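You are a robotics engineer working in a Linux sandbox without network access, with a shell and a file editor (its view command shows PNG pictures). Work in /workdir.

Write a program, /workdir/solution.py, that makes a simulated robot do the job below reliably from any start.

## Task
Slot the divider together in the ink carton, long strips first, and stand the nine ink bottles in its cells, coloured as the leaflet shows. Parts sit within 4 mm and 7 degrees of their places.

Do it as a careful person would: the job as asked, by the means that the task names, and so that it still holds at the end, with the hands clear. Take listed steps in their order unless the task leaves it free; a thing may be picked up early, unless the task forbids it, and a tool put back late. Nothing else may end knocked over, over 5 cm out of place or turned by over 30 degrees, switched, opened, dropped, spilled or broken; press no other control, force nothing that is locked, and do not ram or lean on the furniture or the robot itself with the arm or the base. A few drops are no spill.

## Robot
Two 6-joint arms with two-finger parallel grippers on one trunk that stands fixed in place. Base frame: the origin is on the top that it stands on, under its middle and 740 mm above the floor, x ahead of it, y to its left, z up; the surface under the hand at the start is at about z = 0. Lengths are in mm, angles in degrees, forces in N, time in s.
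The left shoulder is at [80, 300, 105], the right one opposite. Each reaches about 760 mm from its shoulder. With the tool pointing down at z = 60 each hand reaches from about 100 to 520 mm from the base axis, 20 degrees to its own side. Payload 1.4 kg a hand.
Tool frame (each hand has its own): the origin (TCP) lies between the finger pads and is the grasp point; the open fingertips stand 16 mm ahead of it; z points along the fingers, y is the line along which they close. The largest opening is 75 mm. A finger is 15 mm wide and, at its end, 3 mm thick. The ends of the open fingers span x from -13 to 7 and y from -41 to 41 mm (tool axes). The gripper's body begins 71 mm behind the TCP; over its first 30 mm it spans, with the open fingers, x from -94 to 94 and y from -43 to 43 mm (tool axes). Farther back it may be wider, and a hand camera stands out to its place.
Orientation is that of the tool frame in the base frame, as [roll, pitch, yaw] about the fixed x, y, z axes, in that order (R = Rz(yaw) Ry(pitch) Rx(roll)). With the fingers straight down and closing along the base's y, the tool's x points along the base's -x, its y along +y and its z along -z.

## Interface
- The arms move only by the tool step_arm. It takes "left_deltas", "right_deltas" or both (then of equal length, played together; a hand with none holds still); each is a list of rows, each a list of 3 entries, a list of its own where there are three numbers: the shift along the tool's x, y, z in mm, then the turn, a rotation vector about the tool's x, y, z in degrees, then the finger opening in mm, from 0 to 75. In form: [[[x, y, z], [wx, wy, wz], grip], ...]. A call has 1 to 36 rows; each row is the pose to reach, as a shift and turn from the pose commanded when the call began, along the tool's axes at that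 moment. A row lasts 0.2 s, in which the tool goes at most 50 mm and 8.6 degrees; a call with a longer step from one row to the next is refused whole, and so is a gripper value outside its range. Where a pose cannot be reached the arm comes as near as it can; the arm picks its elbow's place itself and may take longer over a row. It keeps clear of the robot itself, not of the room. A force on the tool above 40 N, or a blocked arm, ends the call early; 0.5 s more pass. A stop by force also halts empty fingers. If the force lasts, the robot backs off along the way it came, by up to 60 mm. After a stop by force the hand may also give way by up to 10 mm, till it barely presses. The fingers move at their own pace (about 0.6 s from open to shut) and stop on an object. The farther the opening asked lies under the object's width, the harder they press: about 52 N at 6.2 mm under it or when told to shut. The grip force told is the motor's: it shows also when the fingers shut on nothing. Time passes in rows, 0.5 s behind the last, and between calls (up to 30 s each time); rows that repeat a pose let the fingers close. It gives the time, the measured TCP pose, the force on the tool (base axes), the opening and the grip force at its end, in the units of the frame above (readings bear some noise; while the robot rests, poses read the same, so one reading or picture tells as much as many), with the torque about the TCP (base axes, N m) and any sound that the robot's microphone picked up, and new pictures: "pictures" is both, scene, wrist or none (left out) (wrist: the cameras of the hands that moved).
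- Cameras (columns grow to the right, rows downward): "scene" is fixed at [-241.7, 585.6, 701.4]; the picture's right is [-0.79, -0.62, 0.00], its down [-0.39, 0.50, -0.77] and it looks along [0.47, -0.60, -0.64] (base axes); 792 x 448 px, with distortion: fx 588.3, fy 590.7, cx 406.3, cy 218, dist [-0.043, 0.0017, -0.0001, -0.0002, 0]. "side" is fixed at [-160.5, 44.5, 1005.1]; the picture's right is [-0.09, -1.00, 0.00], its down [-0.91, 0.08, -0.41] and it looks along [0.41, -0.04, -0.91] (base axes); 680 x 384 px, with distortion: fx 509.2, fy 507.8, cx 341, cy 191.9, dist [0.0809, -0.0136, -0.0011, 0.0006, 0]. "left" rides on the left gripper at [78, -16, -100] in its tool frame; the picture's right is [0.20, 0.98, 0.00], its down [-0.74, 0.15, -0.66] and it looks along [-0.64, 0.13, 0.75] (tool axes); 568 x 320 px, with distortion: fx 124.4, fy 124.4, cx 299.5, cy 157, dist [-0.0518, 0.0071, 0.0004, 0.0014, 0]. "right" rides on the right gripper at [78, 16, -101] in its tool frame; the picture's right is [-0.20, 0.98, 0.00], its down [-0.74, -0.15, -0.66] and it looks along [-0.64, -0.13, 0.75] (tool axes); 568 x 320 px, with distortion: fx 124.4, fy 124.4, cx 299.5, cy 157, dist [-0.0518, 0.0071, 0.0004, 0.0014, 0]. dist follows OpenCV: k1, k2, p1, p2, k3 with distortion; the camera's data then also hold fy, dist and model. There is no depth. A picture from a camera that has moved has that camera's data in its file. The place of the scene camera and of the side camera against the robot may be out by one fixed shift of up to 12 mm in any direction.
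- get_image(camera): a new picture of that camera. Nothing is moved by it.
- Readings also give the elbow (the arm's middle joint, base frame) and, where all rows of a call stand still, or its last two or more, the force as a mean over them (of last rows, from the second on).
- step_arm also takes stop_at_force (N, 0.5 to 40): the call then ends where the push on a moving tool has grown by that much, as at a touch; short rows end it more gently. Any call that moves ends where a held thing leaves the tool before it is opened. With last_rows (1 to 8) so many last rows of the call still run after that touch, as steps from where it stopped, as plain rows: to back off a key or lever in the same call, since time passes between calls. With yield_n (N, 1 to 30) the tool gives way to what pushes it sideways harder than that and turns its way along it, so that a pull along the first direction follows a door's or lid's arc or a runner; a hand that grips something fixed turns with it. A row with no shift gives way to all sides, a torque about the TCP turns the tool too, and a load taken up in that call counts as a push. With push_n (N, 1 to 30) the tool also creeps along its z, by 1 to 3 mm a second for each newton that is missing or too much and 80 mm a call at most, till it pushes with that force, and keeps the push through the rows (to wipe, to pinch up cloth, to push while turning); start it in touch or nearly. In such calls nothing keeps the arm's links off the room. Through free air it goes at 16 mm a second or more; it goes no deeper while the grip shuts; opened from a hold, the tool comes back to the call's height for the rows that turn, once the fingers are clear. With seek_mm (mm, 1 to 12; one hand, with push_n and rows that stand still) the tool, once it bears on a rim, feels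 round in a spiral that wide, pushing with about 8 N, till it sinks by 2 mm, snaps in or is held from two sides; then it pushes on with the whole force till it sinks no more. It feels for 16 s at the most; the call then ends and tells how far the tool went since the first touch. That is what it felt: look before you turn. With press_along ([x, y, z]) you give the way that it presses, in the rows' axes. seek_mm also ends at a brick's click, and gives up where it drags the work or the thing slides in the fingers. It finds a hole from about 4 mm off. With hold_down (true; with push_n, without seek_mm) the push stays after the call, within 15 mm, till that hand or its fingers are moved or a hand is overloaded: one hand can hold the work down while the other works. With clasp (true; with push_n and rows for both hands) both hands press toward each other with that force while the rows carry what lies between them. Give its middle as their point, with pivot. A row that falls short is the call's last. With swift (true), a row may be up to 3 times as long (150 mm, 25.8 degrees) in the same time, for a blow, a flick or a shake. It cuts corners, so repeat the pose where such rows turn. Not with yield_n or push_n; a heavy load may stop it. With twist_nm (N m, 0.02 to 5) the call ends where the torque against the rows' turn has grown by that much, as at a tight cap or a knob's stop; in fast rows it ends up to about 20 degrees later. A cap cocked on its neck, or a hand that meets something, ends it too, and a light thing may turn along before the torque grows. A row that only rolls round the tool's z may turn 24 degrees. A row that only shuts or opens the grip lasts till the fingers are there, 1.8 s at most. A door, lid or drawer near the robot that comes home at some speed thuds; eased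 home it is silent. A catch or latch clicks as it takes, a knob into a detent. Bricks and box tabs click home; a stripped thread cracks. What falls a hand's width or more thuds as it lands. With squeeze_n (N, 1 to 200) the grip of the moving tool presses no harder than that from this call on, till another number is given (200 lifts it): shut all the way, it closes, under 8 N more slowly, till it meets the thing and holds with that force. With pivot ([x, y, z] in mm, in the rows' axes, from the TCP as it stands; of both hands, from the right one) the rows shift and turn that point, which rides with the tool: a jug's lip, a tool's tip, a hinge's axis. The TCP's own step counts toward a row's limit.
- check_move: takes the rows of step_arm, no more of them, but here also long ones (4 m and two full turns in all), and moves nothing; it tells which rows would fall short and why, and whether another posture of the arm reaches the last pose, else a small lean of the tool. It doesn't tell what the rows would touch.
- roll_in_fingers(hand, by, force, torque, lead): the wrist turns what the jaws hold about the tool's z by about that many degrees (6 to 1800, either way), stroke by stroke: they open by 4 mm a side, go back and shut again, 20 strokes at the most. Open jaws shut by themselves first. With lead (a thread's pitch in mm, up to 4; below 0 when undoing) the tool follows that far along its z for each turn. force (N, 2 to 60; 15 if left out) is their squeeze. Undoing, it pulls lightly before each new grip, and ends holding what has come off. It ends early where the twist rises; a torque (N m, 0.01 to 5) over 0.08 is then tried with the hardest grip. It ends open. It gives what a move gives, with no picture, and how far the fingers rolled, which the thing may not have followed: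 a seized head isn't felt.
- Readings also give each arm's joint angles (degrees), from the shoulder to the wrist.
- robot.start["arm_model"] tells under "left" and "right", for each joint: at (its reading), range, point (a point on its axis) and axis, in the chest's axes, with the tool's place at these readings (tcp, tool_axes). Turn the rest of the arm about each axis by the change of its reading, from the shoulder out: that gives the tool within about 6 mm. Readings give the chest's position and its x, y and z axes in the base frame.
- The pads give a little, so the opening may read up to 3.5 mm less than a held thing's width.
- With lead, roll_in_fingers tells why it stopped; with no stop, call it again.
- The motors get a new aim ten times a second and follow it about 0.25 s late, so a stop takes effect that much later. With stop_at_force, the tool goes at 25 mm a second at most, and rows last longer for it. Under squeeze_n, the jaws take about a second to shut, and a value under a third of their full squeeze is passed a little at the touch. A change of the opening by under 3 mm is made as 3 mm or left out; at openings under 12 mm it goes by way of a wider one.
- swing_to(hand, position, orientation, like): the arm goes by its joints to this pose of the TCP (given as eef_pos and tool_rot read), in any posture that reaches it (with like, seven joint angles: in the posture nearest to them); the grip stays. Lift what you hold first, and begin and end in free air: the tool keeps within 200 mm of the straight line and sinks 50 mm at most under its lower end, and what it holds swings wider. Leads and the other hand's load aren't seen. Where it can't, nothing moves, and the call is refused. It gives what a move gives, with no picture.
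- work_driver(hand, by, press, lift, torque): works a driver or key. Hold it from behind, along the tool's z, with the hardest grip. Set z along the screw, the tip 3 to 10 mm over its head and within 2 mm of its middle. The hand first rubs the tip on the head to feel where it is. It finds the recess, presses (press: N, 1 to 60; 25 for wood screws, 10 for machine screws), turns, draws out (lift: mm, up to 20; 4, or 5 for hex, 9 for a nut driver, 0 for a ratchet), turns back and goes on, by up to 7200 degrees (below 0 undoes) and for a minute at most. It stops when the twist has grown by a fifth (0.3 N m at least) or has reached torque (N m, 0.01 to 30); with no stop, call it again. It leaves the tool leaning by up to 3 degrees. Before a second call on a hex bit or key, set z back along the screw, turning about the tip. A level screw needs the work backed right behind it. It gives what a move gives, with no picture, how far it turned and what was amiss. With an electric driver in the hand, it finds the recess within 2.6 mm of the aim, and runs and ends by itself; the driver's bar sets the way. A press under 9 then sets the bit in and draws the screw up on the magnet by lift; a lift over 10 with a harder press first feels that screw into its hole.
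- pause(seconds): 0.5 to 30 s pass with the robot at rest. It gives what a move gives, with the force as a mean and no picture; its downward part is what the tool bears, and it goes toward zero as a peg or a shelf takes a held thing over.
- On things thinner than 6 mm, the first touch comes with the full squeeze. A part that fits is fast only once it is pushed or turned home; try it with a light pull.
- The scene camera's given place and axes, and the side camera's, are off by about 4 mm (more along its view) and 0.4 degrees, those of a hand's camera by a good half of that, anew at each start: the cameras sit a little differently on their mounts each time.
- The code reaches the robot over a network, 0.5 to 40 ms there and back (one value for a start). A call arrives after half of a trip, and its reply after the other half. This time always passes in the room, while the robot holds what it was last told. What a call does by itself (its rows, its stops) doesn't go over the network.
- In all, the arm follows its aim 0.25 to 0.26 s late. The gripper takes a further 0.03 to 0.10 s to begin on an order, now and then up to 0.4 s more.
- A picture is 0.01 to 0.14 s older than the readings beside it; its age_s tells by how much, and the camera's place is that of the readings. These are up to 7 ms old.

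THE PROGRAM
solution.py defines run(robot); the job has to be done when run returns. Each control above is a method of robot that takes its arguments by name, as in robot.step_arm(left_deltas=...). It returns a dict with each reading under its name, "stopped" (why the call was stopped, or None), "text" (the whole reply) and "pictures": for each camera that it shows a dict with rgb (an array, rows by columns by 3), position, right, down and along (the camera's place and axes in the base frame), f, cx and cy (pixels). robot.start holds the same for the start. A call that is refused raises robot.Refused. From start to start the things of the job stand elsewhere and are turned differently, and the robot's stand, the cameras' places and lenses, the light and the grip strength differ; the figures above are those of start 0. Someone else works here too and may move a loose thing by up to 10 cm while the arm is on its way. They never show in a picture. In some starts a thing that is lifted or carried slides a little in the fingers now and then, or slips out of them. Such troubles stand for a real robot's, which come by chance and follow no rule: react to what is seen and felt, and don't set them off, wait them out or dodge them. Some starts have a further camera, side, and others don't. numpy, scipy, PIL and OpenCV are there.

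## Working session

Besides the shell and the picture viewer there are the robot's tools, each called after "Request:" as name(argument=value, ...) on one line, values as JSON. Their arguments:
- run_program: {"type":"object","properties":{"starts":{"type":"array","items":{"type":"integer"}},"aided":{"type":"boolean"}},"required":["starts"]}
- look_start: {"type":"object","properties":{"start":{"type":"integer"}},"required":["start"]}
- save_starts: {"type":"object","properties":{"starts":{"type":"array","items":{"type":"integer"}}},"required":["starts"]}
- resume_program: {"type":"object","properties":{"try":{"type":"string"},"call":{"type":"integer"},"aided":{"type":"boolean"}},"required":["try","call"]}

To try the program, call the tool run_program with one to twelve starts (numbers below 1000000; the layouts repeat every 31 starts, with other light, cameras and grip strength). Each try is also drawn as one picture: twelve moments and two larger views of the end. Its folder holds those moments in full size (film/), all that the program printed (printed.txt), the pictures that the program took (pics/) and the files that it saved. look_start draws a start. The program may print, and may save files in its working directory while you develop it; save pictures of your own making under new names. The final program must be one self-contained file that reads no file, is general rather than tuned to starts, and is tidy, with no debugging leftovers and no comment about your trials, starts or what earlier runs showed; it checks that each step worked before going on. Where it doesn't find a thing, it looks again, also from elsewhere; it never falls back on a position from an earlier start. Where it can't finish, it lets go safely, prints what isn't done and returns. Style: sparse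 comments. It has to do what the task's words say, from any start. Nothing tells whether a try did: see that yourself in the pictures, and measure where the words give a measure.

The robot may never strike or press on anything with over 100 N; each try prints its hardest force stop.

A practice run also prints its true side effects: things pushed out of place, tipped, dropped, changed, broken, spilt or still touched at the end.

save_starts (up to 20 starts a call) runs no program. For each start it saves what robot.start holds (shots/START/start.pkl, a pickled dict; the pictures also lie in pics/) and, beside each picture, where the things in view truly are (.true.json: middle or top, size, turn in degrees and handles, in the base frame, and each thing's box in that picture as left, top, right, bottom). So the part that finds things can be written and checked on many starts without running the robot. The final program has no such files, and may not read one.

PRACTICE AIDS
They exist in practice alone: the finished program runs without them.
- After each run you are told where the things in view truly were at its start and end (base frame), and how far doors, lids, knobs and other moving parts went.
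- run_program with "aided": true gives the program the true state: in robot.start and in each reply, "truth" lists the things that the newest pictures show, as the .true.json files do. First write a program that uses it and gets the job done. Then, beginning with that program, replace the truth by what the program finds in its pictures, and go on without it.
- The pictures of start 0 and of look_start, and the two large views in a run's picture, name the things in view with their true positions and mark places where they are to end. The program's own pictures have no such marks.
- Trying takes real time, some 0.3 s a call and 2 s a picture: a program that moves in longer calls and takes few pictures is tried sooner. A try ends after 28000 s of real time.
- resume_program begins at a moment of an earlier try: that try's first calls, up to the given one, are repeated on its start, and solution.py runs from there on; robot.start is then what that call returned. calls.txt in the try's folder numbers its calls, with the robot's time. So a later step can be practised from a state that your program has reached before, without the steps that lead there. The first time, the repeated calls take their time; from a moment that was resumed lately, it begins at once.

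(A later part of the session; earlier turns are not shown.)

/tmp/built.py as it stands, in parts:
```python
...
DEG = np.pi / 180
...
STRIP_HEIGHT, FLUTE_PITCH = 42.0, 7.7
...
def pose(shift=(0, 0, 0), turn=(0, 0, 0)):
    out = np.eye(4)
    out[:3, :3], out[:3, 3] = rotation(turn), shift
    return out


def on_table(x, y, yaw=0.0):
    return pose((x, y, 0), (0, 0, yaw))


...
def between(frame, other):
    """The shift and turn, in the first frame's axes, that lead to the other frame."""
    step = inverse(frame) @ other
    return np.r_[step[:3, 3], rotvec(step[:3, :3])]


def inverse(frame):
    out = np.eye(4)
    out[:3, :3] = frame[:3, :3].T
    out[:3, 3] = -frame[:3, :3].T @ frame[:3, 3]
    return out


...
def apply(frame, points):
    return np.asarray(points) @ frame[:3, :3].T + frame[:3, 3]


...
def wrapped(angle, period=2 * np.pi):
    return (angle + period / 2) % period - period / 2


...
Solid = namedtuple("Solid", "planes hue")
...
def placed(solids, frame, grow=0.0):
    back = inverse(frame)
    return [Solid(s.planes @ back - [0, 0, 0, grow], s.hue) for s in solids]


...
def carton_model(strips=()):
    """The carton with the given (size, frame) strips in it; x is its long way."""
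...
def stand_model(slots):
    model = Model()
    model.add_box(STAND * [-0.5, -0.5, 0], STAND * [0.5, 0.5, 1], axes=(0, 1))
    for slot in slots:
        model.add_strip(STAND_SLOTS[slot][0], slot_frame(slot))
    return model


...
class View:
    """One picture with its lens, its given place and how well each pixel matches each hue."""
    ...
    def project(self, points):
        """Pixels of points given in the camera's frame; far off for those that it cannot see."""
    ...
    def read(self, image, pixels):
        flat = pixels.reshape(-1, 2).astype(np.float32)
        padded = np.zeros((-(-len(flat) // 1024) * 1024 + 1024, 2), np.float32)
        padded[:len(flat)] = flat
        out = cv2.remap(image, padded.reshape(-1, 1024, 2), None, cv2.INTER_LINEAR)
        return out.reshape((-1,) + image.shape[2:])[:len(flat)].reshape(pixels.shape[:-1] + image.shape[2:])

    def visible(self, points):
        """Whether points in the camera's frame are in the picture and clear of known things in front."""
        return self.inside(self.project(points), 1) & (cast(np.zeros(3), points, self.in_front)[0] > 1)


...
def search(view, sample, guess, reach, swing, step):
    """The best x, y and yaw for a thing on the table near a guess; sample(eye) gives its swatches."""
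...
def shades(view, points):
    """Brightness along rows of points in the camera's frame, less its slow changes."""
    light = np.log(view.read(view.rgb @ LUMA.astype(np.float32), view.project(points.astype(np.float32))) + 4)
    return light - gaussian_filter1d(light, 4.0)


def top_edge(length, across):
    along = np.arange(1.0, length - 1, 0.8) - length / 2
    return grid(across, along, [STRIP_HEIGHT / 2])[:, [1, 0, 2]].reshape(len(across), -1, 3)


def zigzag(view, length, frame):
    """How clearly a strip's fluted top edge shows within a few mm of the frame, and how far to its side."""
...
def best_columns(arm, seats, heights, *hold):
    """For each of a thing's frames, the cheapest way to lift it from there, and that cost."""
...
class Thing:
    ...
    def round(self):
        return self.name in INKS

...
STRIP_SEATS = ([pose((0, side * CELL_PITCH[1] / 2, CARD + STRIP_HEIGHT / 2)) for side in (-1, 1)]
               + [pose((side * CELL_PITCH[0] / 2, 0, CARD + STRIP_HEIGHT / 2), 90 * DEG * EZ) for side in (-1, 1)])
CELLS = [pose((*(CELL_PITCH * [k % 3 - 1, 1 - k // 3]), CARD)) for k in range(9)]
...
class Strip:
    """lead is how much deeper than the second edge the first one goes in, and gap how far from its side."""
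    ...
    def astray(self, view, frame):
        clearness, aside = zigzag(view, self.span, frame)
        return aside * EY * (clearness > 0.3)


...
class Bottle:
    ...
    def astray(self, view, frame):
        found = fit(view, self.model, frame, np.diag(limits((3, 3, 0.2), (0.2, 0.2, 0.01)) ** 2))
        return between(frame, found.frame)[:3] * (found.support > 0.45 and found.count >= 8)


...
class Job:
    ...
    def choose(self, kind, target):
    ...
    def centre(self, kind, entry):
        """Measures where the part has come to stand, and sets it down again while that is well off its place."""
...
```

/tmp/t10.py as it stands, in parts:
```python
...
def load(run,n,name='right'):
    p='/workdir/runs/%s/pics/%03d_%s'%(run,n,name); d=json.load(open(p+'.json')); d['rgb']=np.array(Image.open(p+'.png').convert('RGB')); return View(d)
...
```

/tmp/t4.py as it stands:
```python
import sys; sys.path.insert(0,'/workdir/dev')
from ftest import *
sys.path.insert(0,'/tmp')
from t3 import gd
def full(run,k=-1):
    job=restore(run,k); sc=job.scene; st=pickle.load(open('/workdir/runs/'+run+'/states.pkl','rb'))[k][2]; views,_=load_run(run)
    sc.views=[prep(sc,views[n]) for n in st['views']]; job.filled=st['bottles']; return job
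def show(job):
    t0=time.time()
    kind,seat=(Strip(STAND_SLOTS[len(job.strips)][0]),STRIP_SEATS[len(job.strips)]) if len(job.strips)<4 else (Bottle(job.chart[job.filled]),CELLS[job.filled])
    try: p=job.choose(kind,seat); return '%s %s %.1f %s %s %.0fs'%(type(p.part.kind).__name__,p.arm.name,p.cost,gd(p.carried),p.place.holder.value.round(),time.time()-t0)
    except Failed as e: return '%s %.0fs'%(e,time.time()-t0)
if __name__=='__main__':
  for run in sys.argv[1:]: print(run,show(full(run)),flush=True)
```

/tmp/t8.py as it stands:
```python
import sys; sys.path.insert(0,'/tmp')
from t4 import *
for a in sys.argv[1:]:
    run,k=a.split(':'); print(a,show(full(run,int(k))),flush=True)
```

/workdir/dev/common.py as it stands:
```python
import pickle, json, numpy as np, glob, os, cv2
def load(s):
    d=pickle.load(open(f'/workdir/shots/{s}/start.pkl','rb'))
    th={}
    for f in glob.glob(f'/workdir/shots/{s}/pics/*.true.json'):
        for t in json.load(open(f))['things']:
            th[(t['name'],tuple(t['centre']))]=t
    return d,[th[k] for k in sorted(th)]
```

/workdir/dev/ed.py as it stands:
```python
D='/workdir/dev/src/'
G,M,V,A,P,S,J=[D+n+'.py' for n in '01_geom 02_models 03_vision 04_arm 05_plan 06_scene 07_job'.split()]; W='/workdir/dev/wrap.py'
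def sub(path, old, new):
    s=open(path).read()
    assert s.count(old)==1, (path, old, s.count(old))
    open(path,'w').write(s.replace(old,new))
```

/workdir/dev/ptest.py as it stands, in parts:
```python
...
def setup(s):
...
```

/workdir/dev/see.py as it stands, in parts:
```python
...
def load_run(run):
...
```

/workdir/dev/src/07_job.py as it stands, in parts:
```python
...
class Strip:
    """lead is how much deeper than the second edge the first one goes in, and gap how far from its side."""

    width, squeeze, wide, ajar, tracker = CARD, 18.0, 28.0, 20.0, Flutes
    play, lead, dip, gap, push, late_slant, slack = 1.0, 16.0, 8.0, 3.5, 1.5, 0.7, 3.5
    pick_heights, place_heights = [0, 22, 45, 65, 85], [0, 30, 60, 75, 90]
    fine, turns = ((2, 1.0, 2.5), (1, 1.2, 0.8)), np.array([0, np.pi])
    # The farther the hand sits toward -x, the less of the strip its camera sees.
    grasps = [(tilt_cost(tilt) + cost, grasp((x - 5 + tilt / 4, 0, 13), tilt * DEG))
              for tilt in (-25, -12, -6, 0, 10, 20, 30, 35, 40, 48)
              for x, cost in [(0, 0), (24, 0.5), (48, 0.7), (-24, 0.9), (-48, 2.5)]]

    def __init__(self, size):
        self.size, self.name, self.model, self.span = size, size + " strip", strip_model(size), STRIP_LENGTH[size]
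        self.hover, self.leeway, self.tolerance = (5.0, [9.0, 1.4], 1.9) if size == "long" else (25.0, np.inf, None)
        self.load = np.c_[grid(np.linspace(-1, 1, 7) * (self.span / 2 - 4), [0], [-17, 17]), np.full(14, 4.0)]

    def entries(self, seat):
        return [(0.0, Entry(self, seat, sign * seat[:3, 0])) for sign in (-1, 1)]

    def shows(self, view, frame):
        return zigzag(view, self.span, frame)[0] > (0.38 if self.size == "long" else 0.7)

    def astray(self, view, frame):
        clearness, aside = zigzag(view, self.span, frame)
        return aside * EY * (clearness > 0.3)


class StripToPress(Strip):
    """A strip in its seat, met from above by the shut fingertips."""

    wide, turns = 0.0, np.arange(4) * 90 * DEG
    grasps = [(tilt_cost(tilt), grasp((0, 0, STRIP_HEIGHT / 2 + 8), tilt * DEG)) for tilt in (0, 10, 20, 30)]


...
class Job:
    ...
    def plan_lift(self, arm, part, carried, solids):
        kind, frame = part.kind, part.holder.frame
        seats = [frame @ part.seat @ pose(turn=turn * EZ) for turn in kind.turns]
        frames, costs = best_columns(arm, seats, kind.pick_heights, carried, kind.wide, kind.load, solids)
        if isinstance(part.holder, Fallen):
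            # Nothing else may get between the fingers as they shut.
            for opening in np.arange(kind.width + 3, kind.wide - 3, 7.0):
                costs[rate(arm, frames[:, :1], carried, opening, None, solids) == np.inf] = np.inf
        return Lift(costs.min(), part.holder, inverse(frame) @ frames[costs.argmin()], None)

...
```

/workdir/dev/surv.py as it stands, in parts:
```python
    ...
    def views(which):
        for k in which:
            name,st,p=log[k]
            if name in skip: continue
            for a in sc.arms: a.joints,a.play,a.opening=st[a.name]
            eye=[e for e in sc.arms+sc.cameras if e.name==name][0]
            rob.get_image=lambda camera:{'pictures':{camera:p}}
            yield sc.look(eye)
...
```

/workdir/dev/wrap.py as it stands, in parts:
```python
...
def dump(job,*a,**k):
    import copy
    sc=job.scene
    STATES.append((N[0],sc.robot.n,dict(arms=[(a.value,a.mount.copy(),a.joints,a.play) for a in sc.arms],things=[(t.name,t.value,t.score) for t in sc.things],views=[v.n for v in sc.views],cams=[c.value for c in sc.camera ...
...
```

View /tmp/m.png

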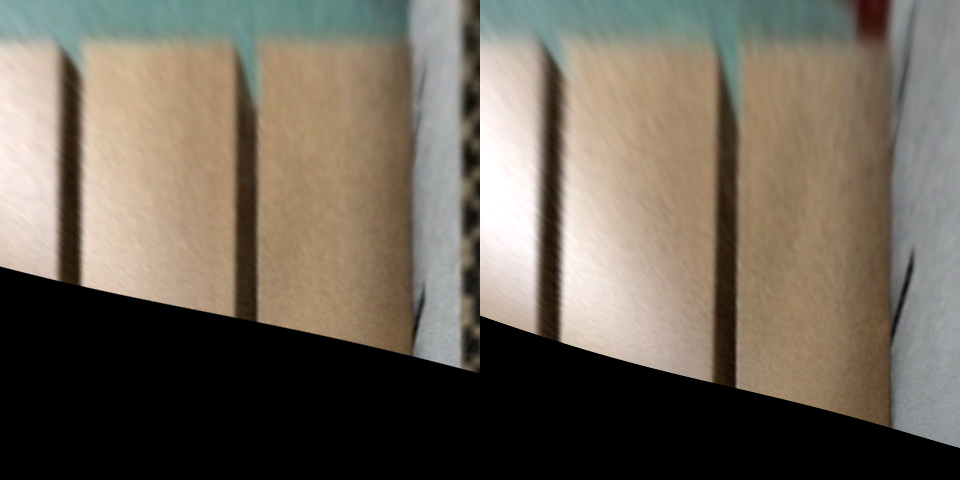

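```bash
cd /workdir/dev; cp -r src src_bak9; cat > /tmp/p.py <<'E'
from ed import *
sub(J,'''    pick_heights, place_heights = [0, 22, 45, 65, 85], [0, 30, 60, 75, 90]
    fine, turns = ((2, 1.0, 2.5), (1, 1.2, 0.8)), np.array([0, np.pi])
''','''    pick_heights, place_heights = [0, 22, 28, 58, 85], [0, 30, 60, 75, 90]
    fine, turns = ((2, 1.0, 2.5), (1, 1.2, 0.8)), np.array([0, np.pi])
    # A strip can rock in the stand's slot, which lets a stretched arm take it with the hand leaning.
    rocks = [(abs(angle) / 6, pose(-16 * EZ, angle * DEG * EX) @ pose(16 * EZ)) for angle in (0, -5.5, 5.5)]
''')
sub(J,'''for tilt in (-25, -12, -6, 0, 10, 20, 30, 35, 40, 48)''','''for tilt in (-25, -12, -6, 0, 10, 20, 30, 35, 40)''')
sub(J,'''    wide, turns = 0.0, np.arange(4) * 90 * DEG
''','''    wide, turns, pick_heights = 0.0, np.arange(4) * 90 * DEG, [0, 22, 45, 65, 85]
''')
sub(J,'''        seats = [frame @ part.seat @ pose(turn=turn * EZ) for turn in kind.turns]
        frames, costs = best_columns(arm, seats, kind.pick_heights, carried, kind.wide, kind.load, solids)
''','''        rocks = kind.rocks if part.holder is self.scene.stand else [(0.0, np.eye(4))]
        seats = [frame @ part.seat @ rock @ pose(turn=turn * EZ) for _, rock in rocks for turn in kind.turns]
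        frames, costs = best_columns(arm, seats, kind.pick_heights, carried, kind.wide, kind.load, solids)
        costs += np.repeat([cost for cost, _ in rocks], len(kind.turns))
''')
E
PYTHONPATH=.:$PYTHONPATH python /tmp/p.py
cat > /tmp/u3.py <<'E'
from ptest import *
def d2(p):
    c=inverse(p.carried); r=between(p.part.seat,p.pick.frames[0]); rock=np.degrees(np.arcsin((inverse(p.part.seat)@p.pick.frames[0])[1,2]))
    return '%s t%.0f x%.0f r%.0f/%.1f'%(p.arm.name[0],np.degrees(np.arctan2(c[0,2],-c[2,2])),c[0,3],rock,p.cost)
if __name__=='__main__':
 for seed in map(int,sys.argv[1].split(',')):
  for s in map(int,sys.argv[2:]) if sys.argv[2:] else range(31):
    rng=np.random.default_rng(seed*100+s); job=setup(s); sc=job.scene; t0=time.time()
    for a in sc.arms: a.value=rng.normal(size=6)*np.radians([1.5,2,2,2.5,2,2])
    if seed<0 or seed==99:
        for a in sc.arms: a.value[3]=-5*DEG
    sc.leaflet=pose(np.r_[rng.normal(size=2)*8,0])@sc.leaflet
    row=[]
    for (size,_),seat in zip(STAND_SLOTS,STRIP_SEATS):
        try: p=job.choose(Strip(size),seat); row.append(d2(p)); job.arm=p.arm
        except Failed: row.append('NONE/99')
        job.slots.pop(0); sc.stand.model=stand_model(job.slots); job.strips.append((size,seat)); sc.carton.model=carton_model(job.strips)
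    print(seed,s,' | '.join(row),'%.0fs'%(time.time()-t0),flush=True)
E
PYTHONPATH=.:$PYTHONPATH python /tmp/t8.py 030_start233:3 030_start231:3 020_start47:3; (PYTHONPATH=.:$PYTHONPATH timeout 500 python /tmp/u3.py 99 16 19 12 18 8 10 5 27 14 > /tmp/a.txt & PYTHONPATH=.:$PYTHONPATH timeout 500 python /tmp/u3.py 1,2,3 16 19 12 18 14 > /tmp/b.txt; wait); cat /tmp/a.txt /tmp/b.txt
```

```text
030_start233:3 Strip right 4.4 t20 x-1 z20 [ 384. -229.    1.] 3s
030_start231:3 Strip left 4.6 t20 x-1 z20 [254. -71.  -1.] 3s
020_start47:3 Strip right 4.3 t20 x-1 z20 [ 380. -223.    1.] 3s
99 16 r t10 x-3 r0/1.8 | r t10 x-3 r0/1.9 | r t20 x-2 r0/2.9 | r t20 x-2 r-6/3.8 12s
99 19 r t10 x-3 r0/1.8 | r t10 x-3 r0/2.0 | r t20 x-2 r0/2.6 | r t30 x-1 r0/3.2 11s
99 12 r t10 x-3 r0/1.7 | r t10 x-3 r0/1.8 | r t20 x-2 r0/2.4 | r t30 x-1 r0/2.5 10s
99 18 r t10 x-3 r0/1.6 | r t10 x-3 r0/1.3 | r t20 x-2 r0/2.8 | r t20 x-2 r0/3.0 11s
99 8 r t10 x-3 r0/1.6 | r t10 x-3 r0/1.7 | r t20 x-2 r0/2.0 | r t30 x-1 r0/2.0 10s
99 10 r t10 x-3 r0/1.8 | r t10 x-3 r0/1.7 | r t20 x-2 r0/2.0 | r t20 x-2 r0/2.1 10s
99 5 r t10 x-3 r0/2.0 | r t10 x-3 r0/2.7 | r t20 x-2 r0/1.8 | r t20 x-2 r0/2.2 11s
99 27 r t10 x-3 r0/1.7 | r t10 x-3 r0/1.7 | r t10 x-3 r0/2.4 | r t20 x-2 r0/2.4 11s
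99 14 l t10 x-3 r0/1.3 | l t20 x-2 r0/1.1 | r t30 x-1 r0/3.1 | r t35 x48 r-6/5.4 10s
1 16 r t0 x-4 r0/1.5 | r t10 x-3 r0/1.5 | r t20 x-2 r0/2.7 | r t20 x-2 r-6/3.7 12s
1 19 r t10 x-3 r0/1.8 | r t10 x-3 r0/1.9 | r t20 x-2 r0/2.5 | r t30 x-1 r0/3.2 11s
1 12 r t0 x-4 r0/1.3 | r t10 x-3 r0/1.3 | r t20 x-2 r0/2.2 | r t30 x-1 r0/2.4 10s
1 18 r t10 x-3 r0/1.3 | r t10 x-3 r0/1.1 | r t20 x-2 r0/2.7 | r t20 x-2 r0/2.9 11s
1 14 l t10 x-3 r0/1.0 | l t10 x-3 r0/1.0 | l t20 x-2 r0/2.8 | l t20 x-2 r0/3.7 9s
2 16 r t0 x-4 r0/1.4 | r t0 x-4 r0/1.4 | r t20 x-2 r0/2.6 | r t20 x-2 r0/3.3 12s
2 19 r t10 x-3 r0/1.6 | r t10 x-3 r0/1.6 | r t20 x-2 r0/2.5 | r t20 x-2 r0/3.0 11s
2 12 r t0 x-4 r0/1.4 | r t10 x-3 r0/1.4 | r t20 x-2 r0/2.3 | r t30 x-1 r0/2.4 10s
2 18 l t20 x-2 r0/1.6 | r t10 x-3 r0/1.3 | r t20 x-2 r0/2.7 | r t20 x-2 r0/2.9 12s
2 14 l t10 x-3 r0/1.1 | l t10 x-3 r0/1.1 | l t20 x-2 r0/2.9 | l t20 x-2 r0/4.4 9s
3 16 r t0 x-4 r0/1.6 | r t10 x-3 r0/1.6 | r t20 x-2 r0/2.7 | r t20 x-2 r-6/3.7 12s
3 19 r t10 x-3 r0/1.7 | r t10 x-3 r0/1.7 | r t20 x-2 r0/2.5 | r t30 x-1 r0/3.1 11s
3 12 r t10 x-3 r0/1.7 | r t10 x-3 r0/1.7 | r t20 x-2 r0/2.4 | r t30 x-1 r0/2.5 10s
3 18 r t0 x-4 r0/1.3 | r t10 x-3 r0/1.1 | r t20 x-2 r0/2.7 | r t20 x-2 r0/2.9 11s
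3 14 l t10 x-3 r0/1.0 | l t10 x-3 r0/1.0 | l t0 x-4 r0/2.8 | l t20 x-2 r0/3.6 9s
```

```bash
cd /workdir/dev; cat /tmp/e1.py /tmp/e2.py; cat errs.py; grep -n "astray\|CHECK\|settled\|PLAN" ../runs/030_start214/trace.txt | sed -n 20,60p | cut -c1-110
```

```text
from see import *
import re,os
D=[]
for d in sorted(glob.glob('/workdir/runs/02[156]*')):
    try: views,fits=load_run(os.path.basename(d))
    except Exception as e: continue
    L=open(d+'/trace.txt').read().split('\n'); k=0; last=None; yaw=0; sett=None
    for l in L:
        m=re.search(r'pic (\d+) carton out .* at \S+ \S+ (\S+)',l)
        if m: yaw=float(m.group(2))*DEG
        m=re.search(r'settled (\S+) (\S+) (\S+)',l)
        if m: sett=np.array(list(map(float,m.groups())))
        m=re.search(r'PLAN (\w+)',l)
        if m: ink=m.group(1)
        m=re.search(r'CHECK True pic (\d+) (\S+) (\d+) ',l)
        if m and k<9:
            n=int(m.group(1)); v=views[n]; f=[x for x in fits if x[0]==n and x[1]=='carton']
            if f and v.truth:
                c=[t for t in v.truth if t['name']=='ink carton']; 
                if c:
                    c=c[0]; C=on_table(*c['centre'][:2],yaw+wrapped(c['yaw']*DEG-yaw,np.pi))
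                    ps=[apply(inverse(C),t['centre'])[:2]-CELLS[k][:2,3] for t in v.truth if 'bottle' in t['name']]
                    p=min(ps,key=np.linalg.norm)
                    if np.linalg.norm(p)<9:
                        _,_,model,fr,front,_=f[-1]
                        front=front+placed(model.solids,fr)
                        D.append((os.path.basename(d),k,n,ink,dict(rgb=v.rgb.astype(np.uint8),f=v.focal[0],fy=v.focal[1],cx=v.centre[0]+.5,cy=v.centre[1]+.5,dist=v.dist,right=v.frame[:3,0],down=v.frame[:3,1],along=v.frame[:3,2],position=v.frame[:3,3]),fr,[tuple(s) for s in front],p,sett))
            k+=1
    print(d,len(D),flush=True)
pickle.dump(D,open('/tmp/e1.pkl','wb'))
from lib import *
import pickle
D=pickle.load(open('/tmp/e1.pkl','rb')); R={}
T=np.array([d[7] for d in D]); S=np.array([d[8] if d[8] is not None else np.full(3,np.nan) for d in D])
print('truth sd',T.std(0),'settled err',np.nanmean(S[:,:2]-T,0),np.nanstd(S[:,:2]-T,0))
for name,k,n,ink,pic,fr,front,p,sett in D:
    v=View(pic); v.in_front=[Solid(*s) for s in front]; seat=fr@CELLS[k]
    for key,lim in dict(old=((3,2,4),(1,1,.01)),z1=((3,3,1),(.5,.5,.01)),z0=((3,3,.1),(.1,.1,.01))).items():
        f=fit(v,BOTTLES[ink],seat,np.diag(limits(*lim)**2)); R.setdefault(key,[]).append(np.r_[between(seat,f.frame)[:3],f.support,f.count])
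for key,r in R.items():
    r=np.array(r); e=r[:,:2]-T; print(key,'mean',e.mean(0),'sd',e.std(0),'max',abs(e).max(0),'z',r[:,2].mean().round(2),r[:,2].std().round(2),'sup',np.percentile(r[:,3],[1,10,50]),np.percentile(r[:,4],[1,10,50]))
pickle.dump((R,T,S,[d[:4] for d in D]),open('/tmp/e2.pkl','wb'))
from lib import *
import pickle,glob,sys
E=[]
for d in sorted(sum([glob.glob('/workdir/runs/%s*'%a) for a in sys.argv[1:]],[])):
    try: V,_=pickle.load(open(d+'/views.pkl','rb'))
    except Exception: continue
    T=[v[-1] for v in V if v[-1] and any(t['name']=='ink carton' for t in v[-1])]
    if not T: continue
    T=T[-1]; c=[t for t in T if t['name']=='ink carton'][0]
    import re
    yaw=float(re.findall(r'carton out .* at \S+ \S+ (\S+)',open(d+'/trace.txt').read())[-1])*DEG
    C=on_table(*c['centre'][:2],yaw+wrapped(c['yaw']*DEG-yaw,np.pi)); row=np.full((9,2),np.nan)
    for t in T:
        if 'bottle' in t['name']:
            p=apply(inverse(C),t['centre'])[:2]; k=np.argmin([np.linalg.norm(p-s[:2,3]) for s in CELLS])
            if np.linalg.norm(p-CELLS[k][:2,3])<10: row[k]=p-CELLS[k][:2,3]
    if np.isfinite(row).all(): E.append(row); print(d[-12:],' '.join('%4.1f,%4.1f'%tuple(r) for r in row))
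E=np.array(E); print('mean',E.mean(0).T.round(1)); print('sd',E.std((0,1)), 'over 3.5:',(np.linalg.norm(E,axis=-1)>3.5).sum(),'of',E.size//2)
268: 465     settled 1.9 1.1 0.7
276: 469     settled -0.4 0.7 1.0
279: 471 NOTE astray [-0.3  0.5  0. ]
283: 474 CHECK True pic 79 0.93 28 -0.6 0.3 2.1
284: 477 PLAN green  call 221 right cost 0.8 tilt 12 x -1 pick -15 place -0 way [0. 1. 0.] angle 9 Thing [ 266
327: 518     settled -0.6 -0.9 0.7
330: 521 NOTE astray [ 0.2 -0.9  0. ]
334: 524 CHECK True pic 91 0.87 26 -0.5 -1.1 1.6
335: 535 PLAN red  call 256 right cost 0.9 tilt 22 x -2 pick -60 place -0 way [0. 1. 0.] angle 9 Thing [ 218. 
374: 578     settled -0.5 -2.0 -0.2
386: 585     settled -1.3 -0.6 -0.1
389: 588 NOTE astray [-2.2 -0.7 -0. ]
393: 591 CHECK True pic 105 0.88 22 -2.0 -0.5 0.7
394: 598 PLAN green  call 295 right cost 1.5 tilt 22 x -2 pick -30 place -0 way [-0. -1. -0.] angle 14 Thing [
426: 737 CHECK False pic 118 0.00 0 0.0 0.0 0.0
429: 754 CHECK False pic 119 0.00 0 0.0 0.0 0.0
433: 772 CHECK False pic 120 0.00 0 -0.0 0.0 0.0
435: 807 PLAN green ByCap call 335 right cost 3.2 tilt -55 x 7 pick 180 place 180 ASIDE [ 130. -640.    0.] Fa
462: 871 PLAN green  call 361 right cost 2.1 tilt 22 x -2 pick -30 place -0 way [-0. -1. -0.] angle 14 Thing [
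506: 931     settled -0.2 0.7 0.2
509: 935 NOTE astray [-1.7  0.6  0.1]
513: 938 CHECK True pic 138 0.89 25 -1.9 0.5 1.7
514: 941 PLAN yellow  call 399 right cost 1.7 tilt 22 x -2 pick -45 place 0 way [-0. -1. -0.] angle 14 Thing [
561: 987     settled 0.0 2.5 1.1
572: 993     settled -3.8 0.3 1.4
581: 997     settled 2.5 -0.9 -0.0
584:1000 NOTE astray [ 2.4 -0.9  0. ]
588:1003 CHECK True pic 155 0.70 23 2.0 -0.3 2.9
589:1010 PLAN green  call 450 right cost 1.6 tilt 22 x -2 pick -75 place -0 way [-0. -1. -0.] angle 14 Thing [
631:1050     settled -0.5 -0.0 -0.4
634:1054 NOTE astray [-3.2 -0.  -0. ]
647:1061     settled 4.0 0.3 0.9
659:1067     settled -2.0 0.4 0.0
670:1073     settled -0.9 -0.3 -0.1
673:1076 NOTE astray [-2.8 -0.1 -0. ]
685:1083     settled -1.1 2.0 0.9
694:1087     settled 1.2 -1.4 0.7
704:1093     settled 0.1 -0.5 -0.7
707:1096 NOTE astray [-0.7 -0.3 -0. ]
711:1099 CHECK True pic 181 0.71 22 -0.4 -0.3 1.1
712:1104 PLAN red  call 536 right cost 1.3 tilt 12 x -1 pick -75 place -45 way [-0. -1. -0.] angle 9 Thing [ 1
```

```bash
cd /workdir/dev; sed -n 545,590p ../runs/030_start214/trace.txt | cut -c1-170; cat > /tmp/e3.py <<'E'
from lib import *
import pickle,glob,sys,re
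for d in sorted(sum([glob.glob('/workdir/runs/%s*'%a) for a in sys.argv[1:]],[])):
    V,_=pickle.load(open(d+'/views.pkl','rb')); tr=open(d+'/trace.txt').read()
    yaw=float(re.findall(r'carton out .* at \S+ \S+ (\S+)',tr)[-1])*DEG
    checks=[int(x) for x in re.findall(r'CHECK True pic (\d+) \S+ \d+ ',tr)]
    H={k:[] for k in range(9)}
    for v in V:
        T=v[-1]
        c=[t for t in T or [] if t['name']=='ink carton']
        if not c: continue
        c=c[0]; C=on_table(*c['centre'][:2],yaw+wrapped(c['yaw']*DEG-yaw,np.pi))
        for t in T:
            if 'bottle' in t['name'] and t['centre'][2]<45:
                p=apply(inverse(C),t['centre'])[:2]; k=np.argmin([np.linalg.norm(p-s[:2,3]) for s in CELLS])
                if np.linalg.norm(p-CELLS[k][:2,3])<10 and k<len(checks) and v[0]>=checks[k]: H[k].append(p-CELLS[k][:2,3])
    print(d[-12:],' | '.join('%4.1f,%4.1f>%4.1f,%4.1f'%(*H[k][0],*np.mean(H[k][-12:],0)) for k in H if H[k]))
E
PYTHONPATH=.:$PYTHONPATH python /tmp/e3.py 030
```

```text
 969     depths 5.2 -5.1
 969     steer 0.9 -0.7 1.3 -0.4 0.5 0.2 -0.3
 976       go#425 rows 24 err -0.1 2.2 1.5 | 0.0 -0.1 -0.2 0.3 -0.6 0.4 F 6.8 -3.3 1.5
 976   pic 146 held 0.92 -0.4 -0.1 0.1 0.0 0.3 -0.0 w 26.9 
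 977   pic 146 carton out 0.5 sup 0.93 n 125 surp 0 at 408.7 -355.7 0.6 | rel -0.3 -3.5 34.2 0.7 0.2 -0.2 | true-est 1.1 -1.1 0.3 tilt 1
 977     depths 12.0 11.6
 981       go#427 rows 12 err -0.4 1.6 0.0 | 0.1 -0.0 -0.0 0.2 -0.3 0.3 F -1.2 -0.1 2.9
 981   pic 147 held 0.94 -0.6 0.0 0.0 0.0 0.5 0.0 w 26.9 
 981   pic 147 carton out 0.7 sup 1.00 n 122 surp 1 at 408.9 -355.9 0.6 | rel -0.8 2.2 8.6 0.3 0.5 -0.1 | true-est 1.5 -1.0 -0.1 tilt 1
 983       go#429 rows 2 err 0.2 1.6 -0.1 | 0.0 0.0 -0.0 0.0 -0.4 0.3 F -2.3 -0.2 0.2
 983       go#430 rows 1 err 0.1 0.7 0.0 | 0.0 0.0 0.0 0.0 -0.2 0.1 F 0.1 -0.7 -0.6
 984       go#431 rows 1 err 0.1 0.6 0.0 | 0.0 0.0 -0.0 0.0 -0.1 -0.0 F -1.7 -1.4 -1.3
 984     steer 0.9 0.1 0.8 0.6 -0.5 0.4 4.1
 986       go#432 rows 5 err -0.7 1.9 2.1 | 0.2 -0.4 -0.0 0.3 -0.1 0.2 F 6.6 -0.1 1.6
 987   pic 148 held 0.88 0.6 0.1 0.8 -0.0 -0.4 0.0 w 26.9 
 987   pic 148 carton out 0.4 sup 0.98 n 120 surp 1 at 408.7 -356.3 0.7 | rel 0.0 2.5 5.1 0.1 -0.5 -0.0 | true-est 1.4 -0.5 -0.6 tilt 0
 987     settled 0.0 2.5 1.1
 988       go#434 rows 2 err -0.5 1.1 0.4 | 0.2 -0.3 0.2 -0.1 -0.0 -0.3 F -6.8 2.9 -3.4
 989   pic 149 held 1.00 -0.6 -0.1 -0.7 0.1 0.4 -0.0 w 26.9 
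 989   pic 149 carton out 0.5 sup 1.00 n 123 surp 1 at 408.8 -356.1 0.6 | rel -0.8 0.5 8.1 -0.1 0.3 0.6 | true-est 0.6 -0.6 0.4 tilt 1
 989     steer 0.9 -0.8 0.5 0.1 -0.1 0.3 0.6
 990       go#436 rows 2 err -1.6 1.8 1.7 | 0.2 -0.1 -0.4 0.9 0.0 0.2 F 2.8 0.6 6.3
 990   pic 150 held 1.00 -0.6 -0.1 1.3 0.0 0.5 0.0 w 26.9 
 991   pic 150 carton out 0.3 sup 0.98 n 120 surp 0 at 408.9 -356.3 0.7 | rel -2.9 0.5 5.6 0.1 0.9 -0.1 | true-est 1.3 -0.4 -1.0 tilt 1
 992       go#438 rows 1 err -2.8 1.7 3.3 | 0.1 -0.7 0.1 0.7 -0.2 -0.1 F 4.9 -0.7 2.5
 992   pic 151 held 1.00 -0.9 -0.1 -0.1 0.0 0.7 -0.0 w 26.9 
 993   pic 151 carton out 0.4 sup 1.00 n 122 surp 1 at 408.8 -356.4 0.6 | rel -3.8 0.3 5.4 0.1 0.7 0.4 | true-est 2.3 0.8 -0.9 tilt 0
 993     settled -3.8 0.3 1.4
 994       go#440 rows 2 err -0.4 0.3 0.7 | -0.1 -0.3 0.3 -0.2 -0.2 0.4 F 0.2 0.2 -3.8
 994   pic 152 held 0.87 0.6 -0.0 -1.5 0.0 -0.5 -0.0 w 26.9 
 995   pic 152 carton out 0.4 sup 1.00 n 117 surp 0 at 408.8 -356.8 0.7 | rel 0.5 1.0 7.1 0.3 -0.7 -0.5 | true-est 2.1 0.1 0.4 tilt 1
 995       go#442 rows 1 err 0.2 0.1 0.2 | 0.0 0.0 -0.0 0.0 0.0 0.1 F -0.8 0.1 -3.2
 995     steer 0.7 0.7 0.1 -0.7 0.0 -0.8 0.1
 996       go#443 rows 2 err -0.4 0.8 0.8 | 0.1 -0.3 0.1 -0.0 -0.1 -0.3 F -6.1 2.6 -2.3
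 997   pic 153 held 0.93 0.2 0.1 0.3 -0.0 -0.1 -0.0 w 26.9 
 997   pic 153 carton out 0.5 sup 1.00 n 117 surp 1 at 408.7 -356.9 0.6 | rel 2.5 -0.9 4.0 -0.1 -0.3 0.6 | true-est 1.7 0.7 0.5 tilt 0
 997     settled 2.5 -0.9 -0.0
 999     grip (36.0,) 35.7
1000   pic 154 carton out 0.4 sup 0.89 n 119 surp 0 at 408.8 -356.7 0.5 | rel l(-0.4 -23.0 25.0)0 s(-26.0 0.5 25.0)0 l(0.4 24.0 25.0)0 s(26.0 0.5 25.0)0
1000 NOTE astray [ 2.4 -0.9  0. ]
1001       go#448 rows 6 err 0.0 -0.0 3.5 | -0.0 -0.4 -0.2 0.2 -0.0 -0.0 F -0.1 0.7 -4.3
1002       go#449 rows 7 err 0.1 2.0 2.6 | 0.2 -0.8 0.5 -0.6 -0.2 0.5 F -6.8 1.3 -4.3
1003   pic 155 carton out 0.6 sup 0.83 n 124 surp 1 at 409.0 -357.0 0.6 | rel l(-0.4 -23.0 25.0)0 s(-26.0 0.5 25.0)0 l(0.4 24.0 25.0)0 s(26.0 0.5 25.0)0
1003 CHECK True pic 155 0.70 23 2.0 -0.3 2.9
1010 PLAN green  call 450 right cost 1.6 tilt 22 x -2 pick -75 place -0 way [-0. -1. -0.] angle 14 Thing [ 136.5 -640.     0. ]
1015       go#451 rows 18 err 2.0 -0.6 1.1 | -0.1 0.4 -0.7 0.5 -0.7 0.5 F -1.2 6.2 -3.3
030_start214  0.4, 1.3> 0.8, 0.9 |  0.2,-2.0>-0.2,-1.0 | -1.2,-1.9>-2.2,-0.9 | -1.0,-0.1>-1.0, 0.9 |  4.0,-0.1> 4.0,-1.1 |  1.0, 0.1>-0.0,-0.5 | -1.8, 0.9>-1.5, 0.9 | -1.8, 2.0>-1.8, 2.0 |  0.2, 1.1> 0.2, 1.1
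030_start221 -1.0, 0.9>-0.2, 0.9 |  0.5,-0.6> 0.3,-0.5 | -0.3,-1.7> 0.0, 0.3 |  1.4, 0.1> 1.5, 1.1 | -0.7, 2.1>-0.7, 2.1 | -0.2, 0.8> 0.9, 1.6 |  1.1, 0.5> 1.1, 0.5 | -0.1, 1.5>-0.1, 1.5 | -1.0,-1.7>-1.0,-1.7
030_start228 -0.3,-1.6>-1.8, 0.1 |  1.2, 1.0> 0.2, 1.0 | -0.8, 1.9>-0.8, 0.9 |  1.0, 0.1> 1.0,-0.2 | -3.0, 0.9>-3.0, 0.9 | -4.0,-0.1>-4.0,-1.1 | -1.2, 1.0>-1.2, 0.0 | -0.2,-0.0>-0.2,-0.0 | -0.2,-0.1>-0.2,-0.1
030_start229 -0.5,-0.7> 0.2,-0.9 |  2.4,-1.9> 2.2,-0.1 | -0.8, 0.9>-0.6, 0.9 | -0.0, 1.1>-0.0, 2.1 |  1.0,-2.0> 1.0,-1.0 |  1.0, 0.9> 1.0, 0.9 |  0.8, 0.1> 0.8, 0.1 |  0.8, 2.0> 0.8, 2.0 |  1.8, 1.9> 1.8, 1.9
030_start230 -0.1,-0.1>-0.4, 0.4 |  1.1,-1.7>-0.2,-0.9 | -0.1,-1.2>-0.1,-0.2 | -0.1, 0.3>-0.2, 1.3 |  0.1,-2.0> 0.1,-1.5 | -0.8,-0.4>-0.8,-0.4 | -2.1, 4.0>-2.1, 3.6 |  0.2, 0.9> 0.2, 0.9 | -0.7, 1.5>-0.7, 1.5
030_start231 -1.8,-0.8>-1.1,-0.5 |  1.3, 1.6> 1.2, 1.0 |  0.7,-1.4> 0.7,-1.1 | -0.7, 1.3>-0.9, 0.6 | -1.8, 1.4>-0.8, 1.1 |  0.1, 0.9> 0.1, 0.9 |  1.3, 1.0> 1.1, 0.4 | -1.7, 1.5>-1.7, 1.5 |  0.2, 1.0> 0.2, 1.0
030_start232 -0.4,-1.1>-0.6, 0.9 |  0.6, 2.0>-0.4, 2.1 | -1.5, 0.4>-1.4, 0.9 | -1.0, 0.8>-1.0, 1.8 |  2.1, 1.9> 2.1, 2.5 |  0.0,-0.8> 0.0,-0.8 | -0.5, 0.7>-0.5, 0.7 |  2.5,-1.2> 2.5,-1.2 | -0.3, 1.2>-0.3, 1.2
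030_start233 
030_start234  0.3, 0.2>-0.0,-1.0 |  0.2, 0.0> 0.0, 0.0 | -1.0,-1.0>-1.0, 0.6 | -0.0, 0.0> 1.0, 0.0 |  1.0,-2.0> 1.0,-1.0 | -2.0, 2.0>-1.0, 1.0 |  1.0, 2.0> 0.7, 1.6 |  2.0,-1.0> 1.8,-1.0 |  0.0, 0.0> 0.0, 0.0
030_start235  0.2,-0.7>-0.8,-0.8 |  2.6,-1.5> 1.5,-1.3 |  0.2, 1.1>-0.7, 0.3 |  0.3,-2.0> 0.2,-1.6 | -0.2, 1.0>-0.1, 0.4 |  1.1, 0.3> 1.3,-0.3 | -1.8, 1.6>-1.8, 1.6 | -1.0,-1.3>-1.1,-0.9 | -0.1,-0.0>-0.1,-0.0
```

```bash
cd /workdir/dev; cat > /tmp/e4.py <<'E'
from see import *
import re,os
S=[];B=[]
for d in sorted(glob.glob('/workdir/runs/02[5689]*')+glob.glob('/workdir/runs/030*')):
    try: views,fits=load_run(os.path.basename(d))
    except Exception as e: continue
    L=open(d+'/trace.txt').read().split('\n'); yaw=0; ns=0; k=0; cur=None; seen=set()
    if not re.search('PLAN long',open(d+'/trace.txt').read()): continue
    for l in L:
        m=re.search(r'pic (\d+) carton out .* at \S+ \S+ (\S+)',l)
        if m: yaw=float(m.group(2))*DEG
        m=re.search(r'PLAN (\w+)',l)
        if m: ink=m.group(1)
        m=re.search(r'CHECK True pic (\d+) (\S+)( \d+)?',l)
        if not m: continue
        n=int(m.group(1)); v=views[n]; f=[x for x in fits if x[0]==n and x[1]=='carton']
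        c=[t for t in v.truth or [] if t['name']=='ink carton']
        isb=m.group(3)
        if isb: k+=1
        if not f or not c: continue
        c=c[0]; C=on_table(*c['centre'][:2],yaw+wrapped(c['yaw']*DEG-yaw,np.pi)); _,_,model,fr,front,_=f[-1]
        if not isb and ink=='long' and n not in seen:
            seen.add(n); ps=[apply(inverse(C),t['centre']) for t in v.truth if 'long' in t['name']]; ps=[p for p in ps if abs(p[:2]).max()<40]
            if not ps: continue
            i=len(ps)-1; p=min(ps,key=lambda p:abs(p[1]-STRIP_SEATS[i][1,3]))
            v.in_front=front+placed(model.solids,fr)
            sc,a=zigzag(v,153,fr@STRIP_SEATS[i]); S.append((sc,a,p[1]-STRIP_SEATS[i][1,3]))
        if isb and k<=9:
            p=min([apply(inverse(C),t['centre'])[:2]-CELLS[k-1][:2,3] for t in v.truth if 'bottle' in t['name']],key=np.linalg.norm)
            if np.linalg.norm(p)<9:
                v.in_front=front+placed(model.solids,fr); B.append((*Bottle(ink).astray(v,fr@CELLS[k-1])[:2],*p,k-1))
S=np.array(S); B=np.array(B); pickle.dump((S,B),open('/tmp/e4.pkl','wb'))
print(len(S),'strip err mean/sd/max',(S[:,1]-S[:,2]).mean(),(S[:,1]-S[:,2]).std(),abs(S[:,1]-S[:,2]).max(),'truth sd',S[:,2].std(),'min score',S[:,0].min()); print(S[abs(S[:,1:]).max(1)>1.4].round(1))
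e=B[:,:2]-B[:,2:4]; print(len(B),e.mean(0),e.std(0),abs(e).max(0),'nofit',(B[:,0]==0).sum(),B[:,2:4].std(0)); print(B[np.linalg.norm(B[:,2:4],axis=1)>3].round(1))
for t in [(2,3),(2.2,3),(1.8,2.6),(2,2.6)]: print(t,(np.linalg.norm(B[:,:2]/t,axis=1)>1).mean(), np.linalg.norm(B[np.linalg.norm(B[:,:2]/t,axis=1)<1][:,2:4],axis=1).max())
E
PYTHONPATH=.:$PYTHONPATH python /tmp/e4.py
```

```text
106 strip err mean/sd/max -0.1067246865047873 0.9956248017131782 4.01462015154172 truth sd 0.9824885848322569 min score 0.5766896478673157
[[ 0.6 -2.5  0.5]
 [ 0.7 -4.  -1.5]
 [ 0.7 -4.  -1.5]
 [ 0.7 -1.  -1.5]
 [ 0.8 -0.5 -1.5]
 [ 0.8 -1.5 -1.5]
 [ 0.8  4.5  0.5]
 [ 0.8  4.5  0.5]
 [ 0.7  1.   1.6]
 [ 0.8  0.5  1.6]
 [ 0.8  0.5  1.6]
 [ 0.8 -1.5 -1. ]
 [ 0.9 -1.5 -1.5]
 [ 0.9 -1.5 -1.5]
 [ 0.7  1.5  1.6]
 [ 0.7  1.5  1.6]
 [ 0.8 -2.  -1.8]
 [ 0.7 -1.5 -1.5]
 [ 0.9 -2.  -1.5]
 [ 0.8 -2.  -1.5]
 [ 0.8  0.5  1.4]
 [ 0.6 -4.  -3.6]
 [ 0.8 -2.  -1.4]
 [ 0.8 -2.  -1.4]
 [ 0.8 -2.  -1. ]
 [ 0.8 -2.  -1. ]
 [ 0.9 -1.  -2. ]
 [ 0.8 -1.  -2. ]
 [ 0.8  1.   1.4]
 [ 0.7 -1.5 -1.4]
 [ 0.8 -1.5 -1.4]
 [ 0.7  1.5  1.4]
 [ 0.9  1.5  1. ]
 [ 0.8  1.5  1. ]]
259 [ 0.04 -0.03] [0.65 0.6 ] [3.99 1.53] nofit 2 [1.39 1.48]
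[[ 0.4  2.1  2.   2.5  8. ]
 [-2.  -3.2 -2.  -2.3  2. ]
 [-0.6  2.6 -1.   3.   6. ]
 [ 2.4  1.1  3.   1.   1. ]
 [ 0.3  3.7  1.   3.   8. ]
 [-2.6 -2.9 -3.2 -2.7  1. ]
 [-1.7  2.2 -2.8  2.3  4. ]
 [-2.8  0.2 -3.6  0.8  5. ]
 [ 1.2 -2.9  0.9 -3.3  0. ]
 [ 3.8  1.8  4.   1.6  3. ]
 [ 2.   1.1  2.7  2.   8. ]
 [-3.6  0.1 -4.  -0.3  5. ]
 [-3.4  3.1 -3.5  2.9  7. ]
 [-1.   2.3 -0.7  3.1  5. ]
 [-2.1 -3.4 -2.  -3.2  5. ]
 [ 1.2  3.6  1.4  4.   6. ]
 [-2.1 -1.7 -2.8 -2.3  4. ]
 [-1.  -3.2 -1.2 -4.1  3. ]
 [-2.4 -3.  -2.  -3.   1. ]
 [-1.8  2.3 -1.8  3.   5. ]
 [-1.8  1.3 -2.4  2.4  8. ]
 [-2.4  2.4 -2.3  2.1  3. ]
 [ 4.2 -1.   4.  -0.1  4. ]
 [-2.9  1.1 -3.   0.9  4. ]
 [ 0.   0.  -4.  -0.1  5. ]
 [ 2.5 -1.5  2.4 -1.9  1. ]
 [-2.   3.9 -2.1  4.   6. ]]
(2, 3) 0.1776061776061776 3.992632749872169
(2.2, 3) 0.15444015444015444 3.992632749872169
(1.8, 2.6) 0.2471042471042471 3.992632749872169
(2, 2.6) 0.2084942084942085 3.992632749872169
```

```bash
cd /workdir/dev; python - <<'E'
s=open('/tmp/e4.py').read()
s=s.replace("sc,a=zigzag(v,153,fr@STRIP_SEATS[i]); S.append((sc,a,p[1]-STRIP_SEATS[i][1,3]))","S.append((os.path.basename(d),n,dict(rgb=v.rgb.astype(np.uint8),f=v.focal[0],fy=v.focal[1],cx=v.centre[0]+.5,cy=v.centre[1]+.5,dist=v.dist,right=v.frame[:3,0],down=v.frame[:3,1],along=v.frame[:3,2],position=v.frame[:3,3]),[tuple(s) for s in v.in_front],fr@STRIP_SEATS[i],p[1]-STRIP_SEATS[i][1,3]))")
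s=s.replace("if isb and k<=9:","if 0:")
s=s[:s.index("S=np.array(S)")]+"pickle.dump(S,open('/tmp/e5.pkl','wb'))\n"
open('/tmp/e5.py','w').write(s)
E
PYTHONPATH=.:$PYTHONPATH python /tmp/e5.py; cat > /tmp/e6.py <<'E'
from lib import *
import pickle
S=pickle.load(open('/tmp/e5.pkl','rb')); R=[]; np.set_printoptions(linewidth=200,suppress=True)
for name,n,pic,front,frame,t in S:
    view=View(pic); view.in_front=[Solid(*s) for s in front]; length=153
    across = np.arange(-6.0, 6.1, 0.5)
    points = top_edge(length, across)
    seen = apply(frame, points)
    pixels = view.project(seen[12])
    clear = view.visible(seen[12] * 0.99) & (np.linalg.norm(np.gradient(pixels, axis=0), axis=1) > 0.36)
    light = shades(view, seen)
    ripple = (light[4:] - light[:-4]) * clear
    wave = ripple * np.exp(2j * np.pi * points[0, :, 0] / FLUTE_PITCH)
    tuned = (2 * abs(gaussian_filter1d(wave, 10.0)) ** 2 / gaussian_filter1d(clear + 1e-6, 10.0))[:, clear].sum(1)
    shares = tuned / (gaussian_filter1d(ripple ** 2, 10.0)[:, clear] + 0.002).sum(1)
    A=across[2:-2]; g=lambda x,s=0.7:A[gaussian_filter1d(x,s).argmax()]
    w=tuned**2
    R.append((t,g(tuned),g(shares),g(tuned*shares),g(tuned*shares**2),g(tuned,2),g(tuned*shares**2,2),A@w/w.sum()))
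    if abs(R[-1][1]-t)>2: print(name,n,t.round(1),clear.sum(),'\n',(tuned/tuned.max()*9).round().astype(int),'\n',(shares*10).round().astype(int))
R=np.array(R); e=R[:,1:]-R[:,:1]; print(e.mean(0).round(2),e.std(0).round(2),abs(e).max(0).round(1))
E
PYTHONPATH=.:$PYTHONPATH python /tmp/e6.py
```

```text
025_start212 19 0.5 146 
 [0 1 2 4 7 9 7 3 1 2 5 8 8 5 3 1 0 0 1 1 0] 
 [1 1 3 5 6 6 5 4 1 3 4 6 6 6 5 2 0 1 1 1 1]
025_start212 30 -1.5 155 
 [2 5 9 7 4 1 3 6 8 7 3 1 0 0 0 0 1 0 0 0 0] 
 [3 5 6 5 3 1 5 7 7 7 6 4 2 2 2 2 2 1 1 1 1]
025_start212 33 -1.5 154 
 [6 9 9 7 4 2 3 6 7 7 4 2 1 0 0 0 0 1 1 2 2] 
 [6 6 6 6 4 3 5 6 7 7 6 4 2 1 1 1 1 2 3 3 2]
025_start217 30 0.5 146 
 [0 0 0 0 0 0 0 0 0 1 3 6 8 8 6 3 1 2 6 9 7] 
 [1 1 1 1 2 2 2 2 2 4 6 7 8 8 7 6 3 4 7 7 7]
025_start217 31 0.5 145 
 [0 0 0 0 0 0 0 0 0 1 2 5 7 8 7 3 1 2 6 9 8] 
 [1 1 1 1 1 2 2 2 2 3 5 7 8 8 7 6 4 4 7 7 7]
[-0.11 -0.64 -0.1  -0.1  -0.15 -0.22 -0.38] [1.   1.95 0.76 0.77 1.12 1.09 1.26] [4.  4.5 2.5 2.7 4.5 4.5 2.5]
```

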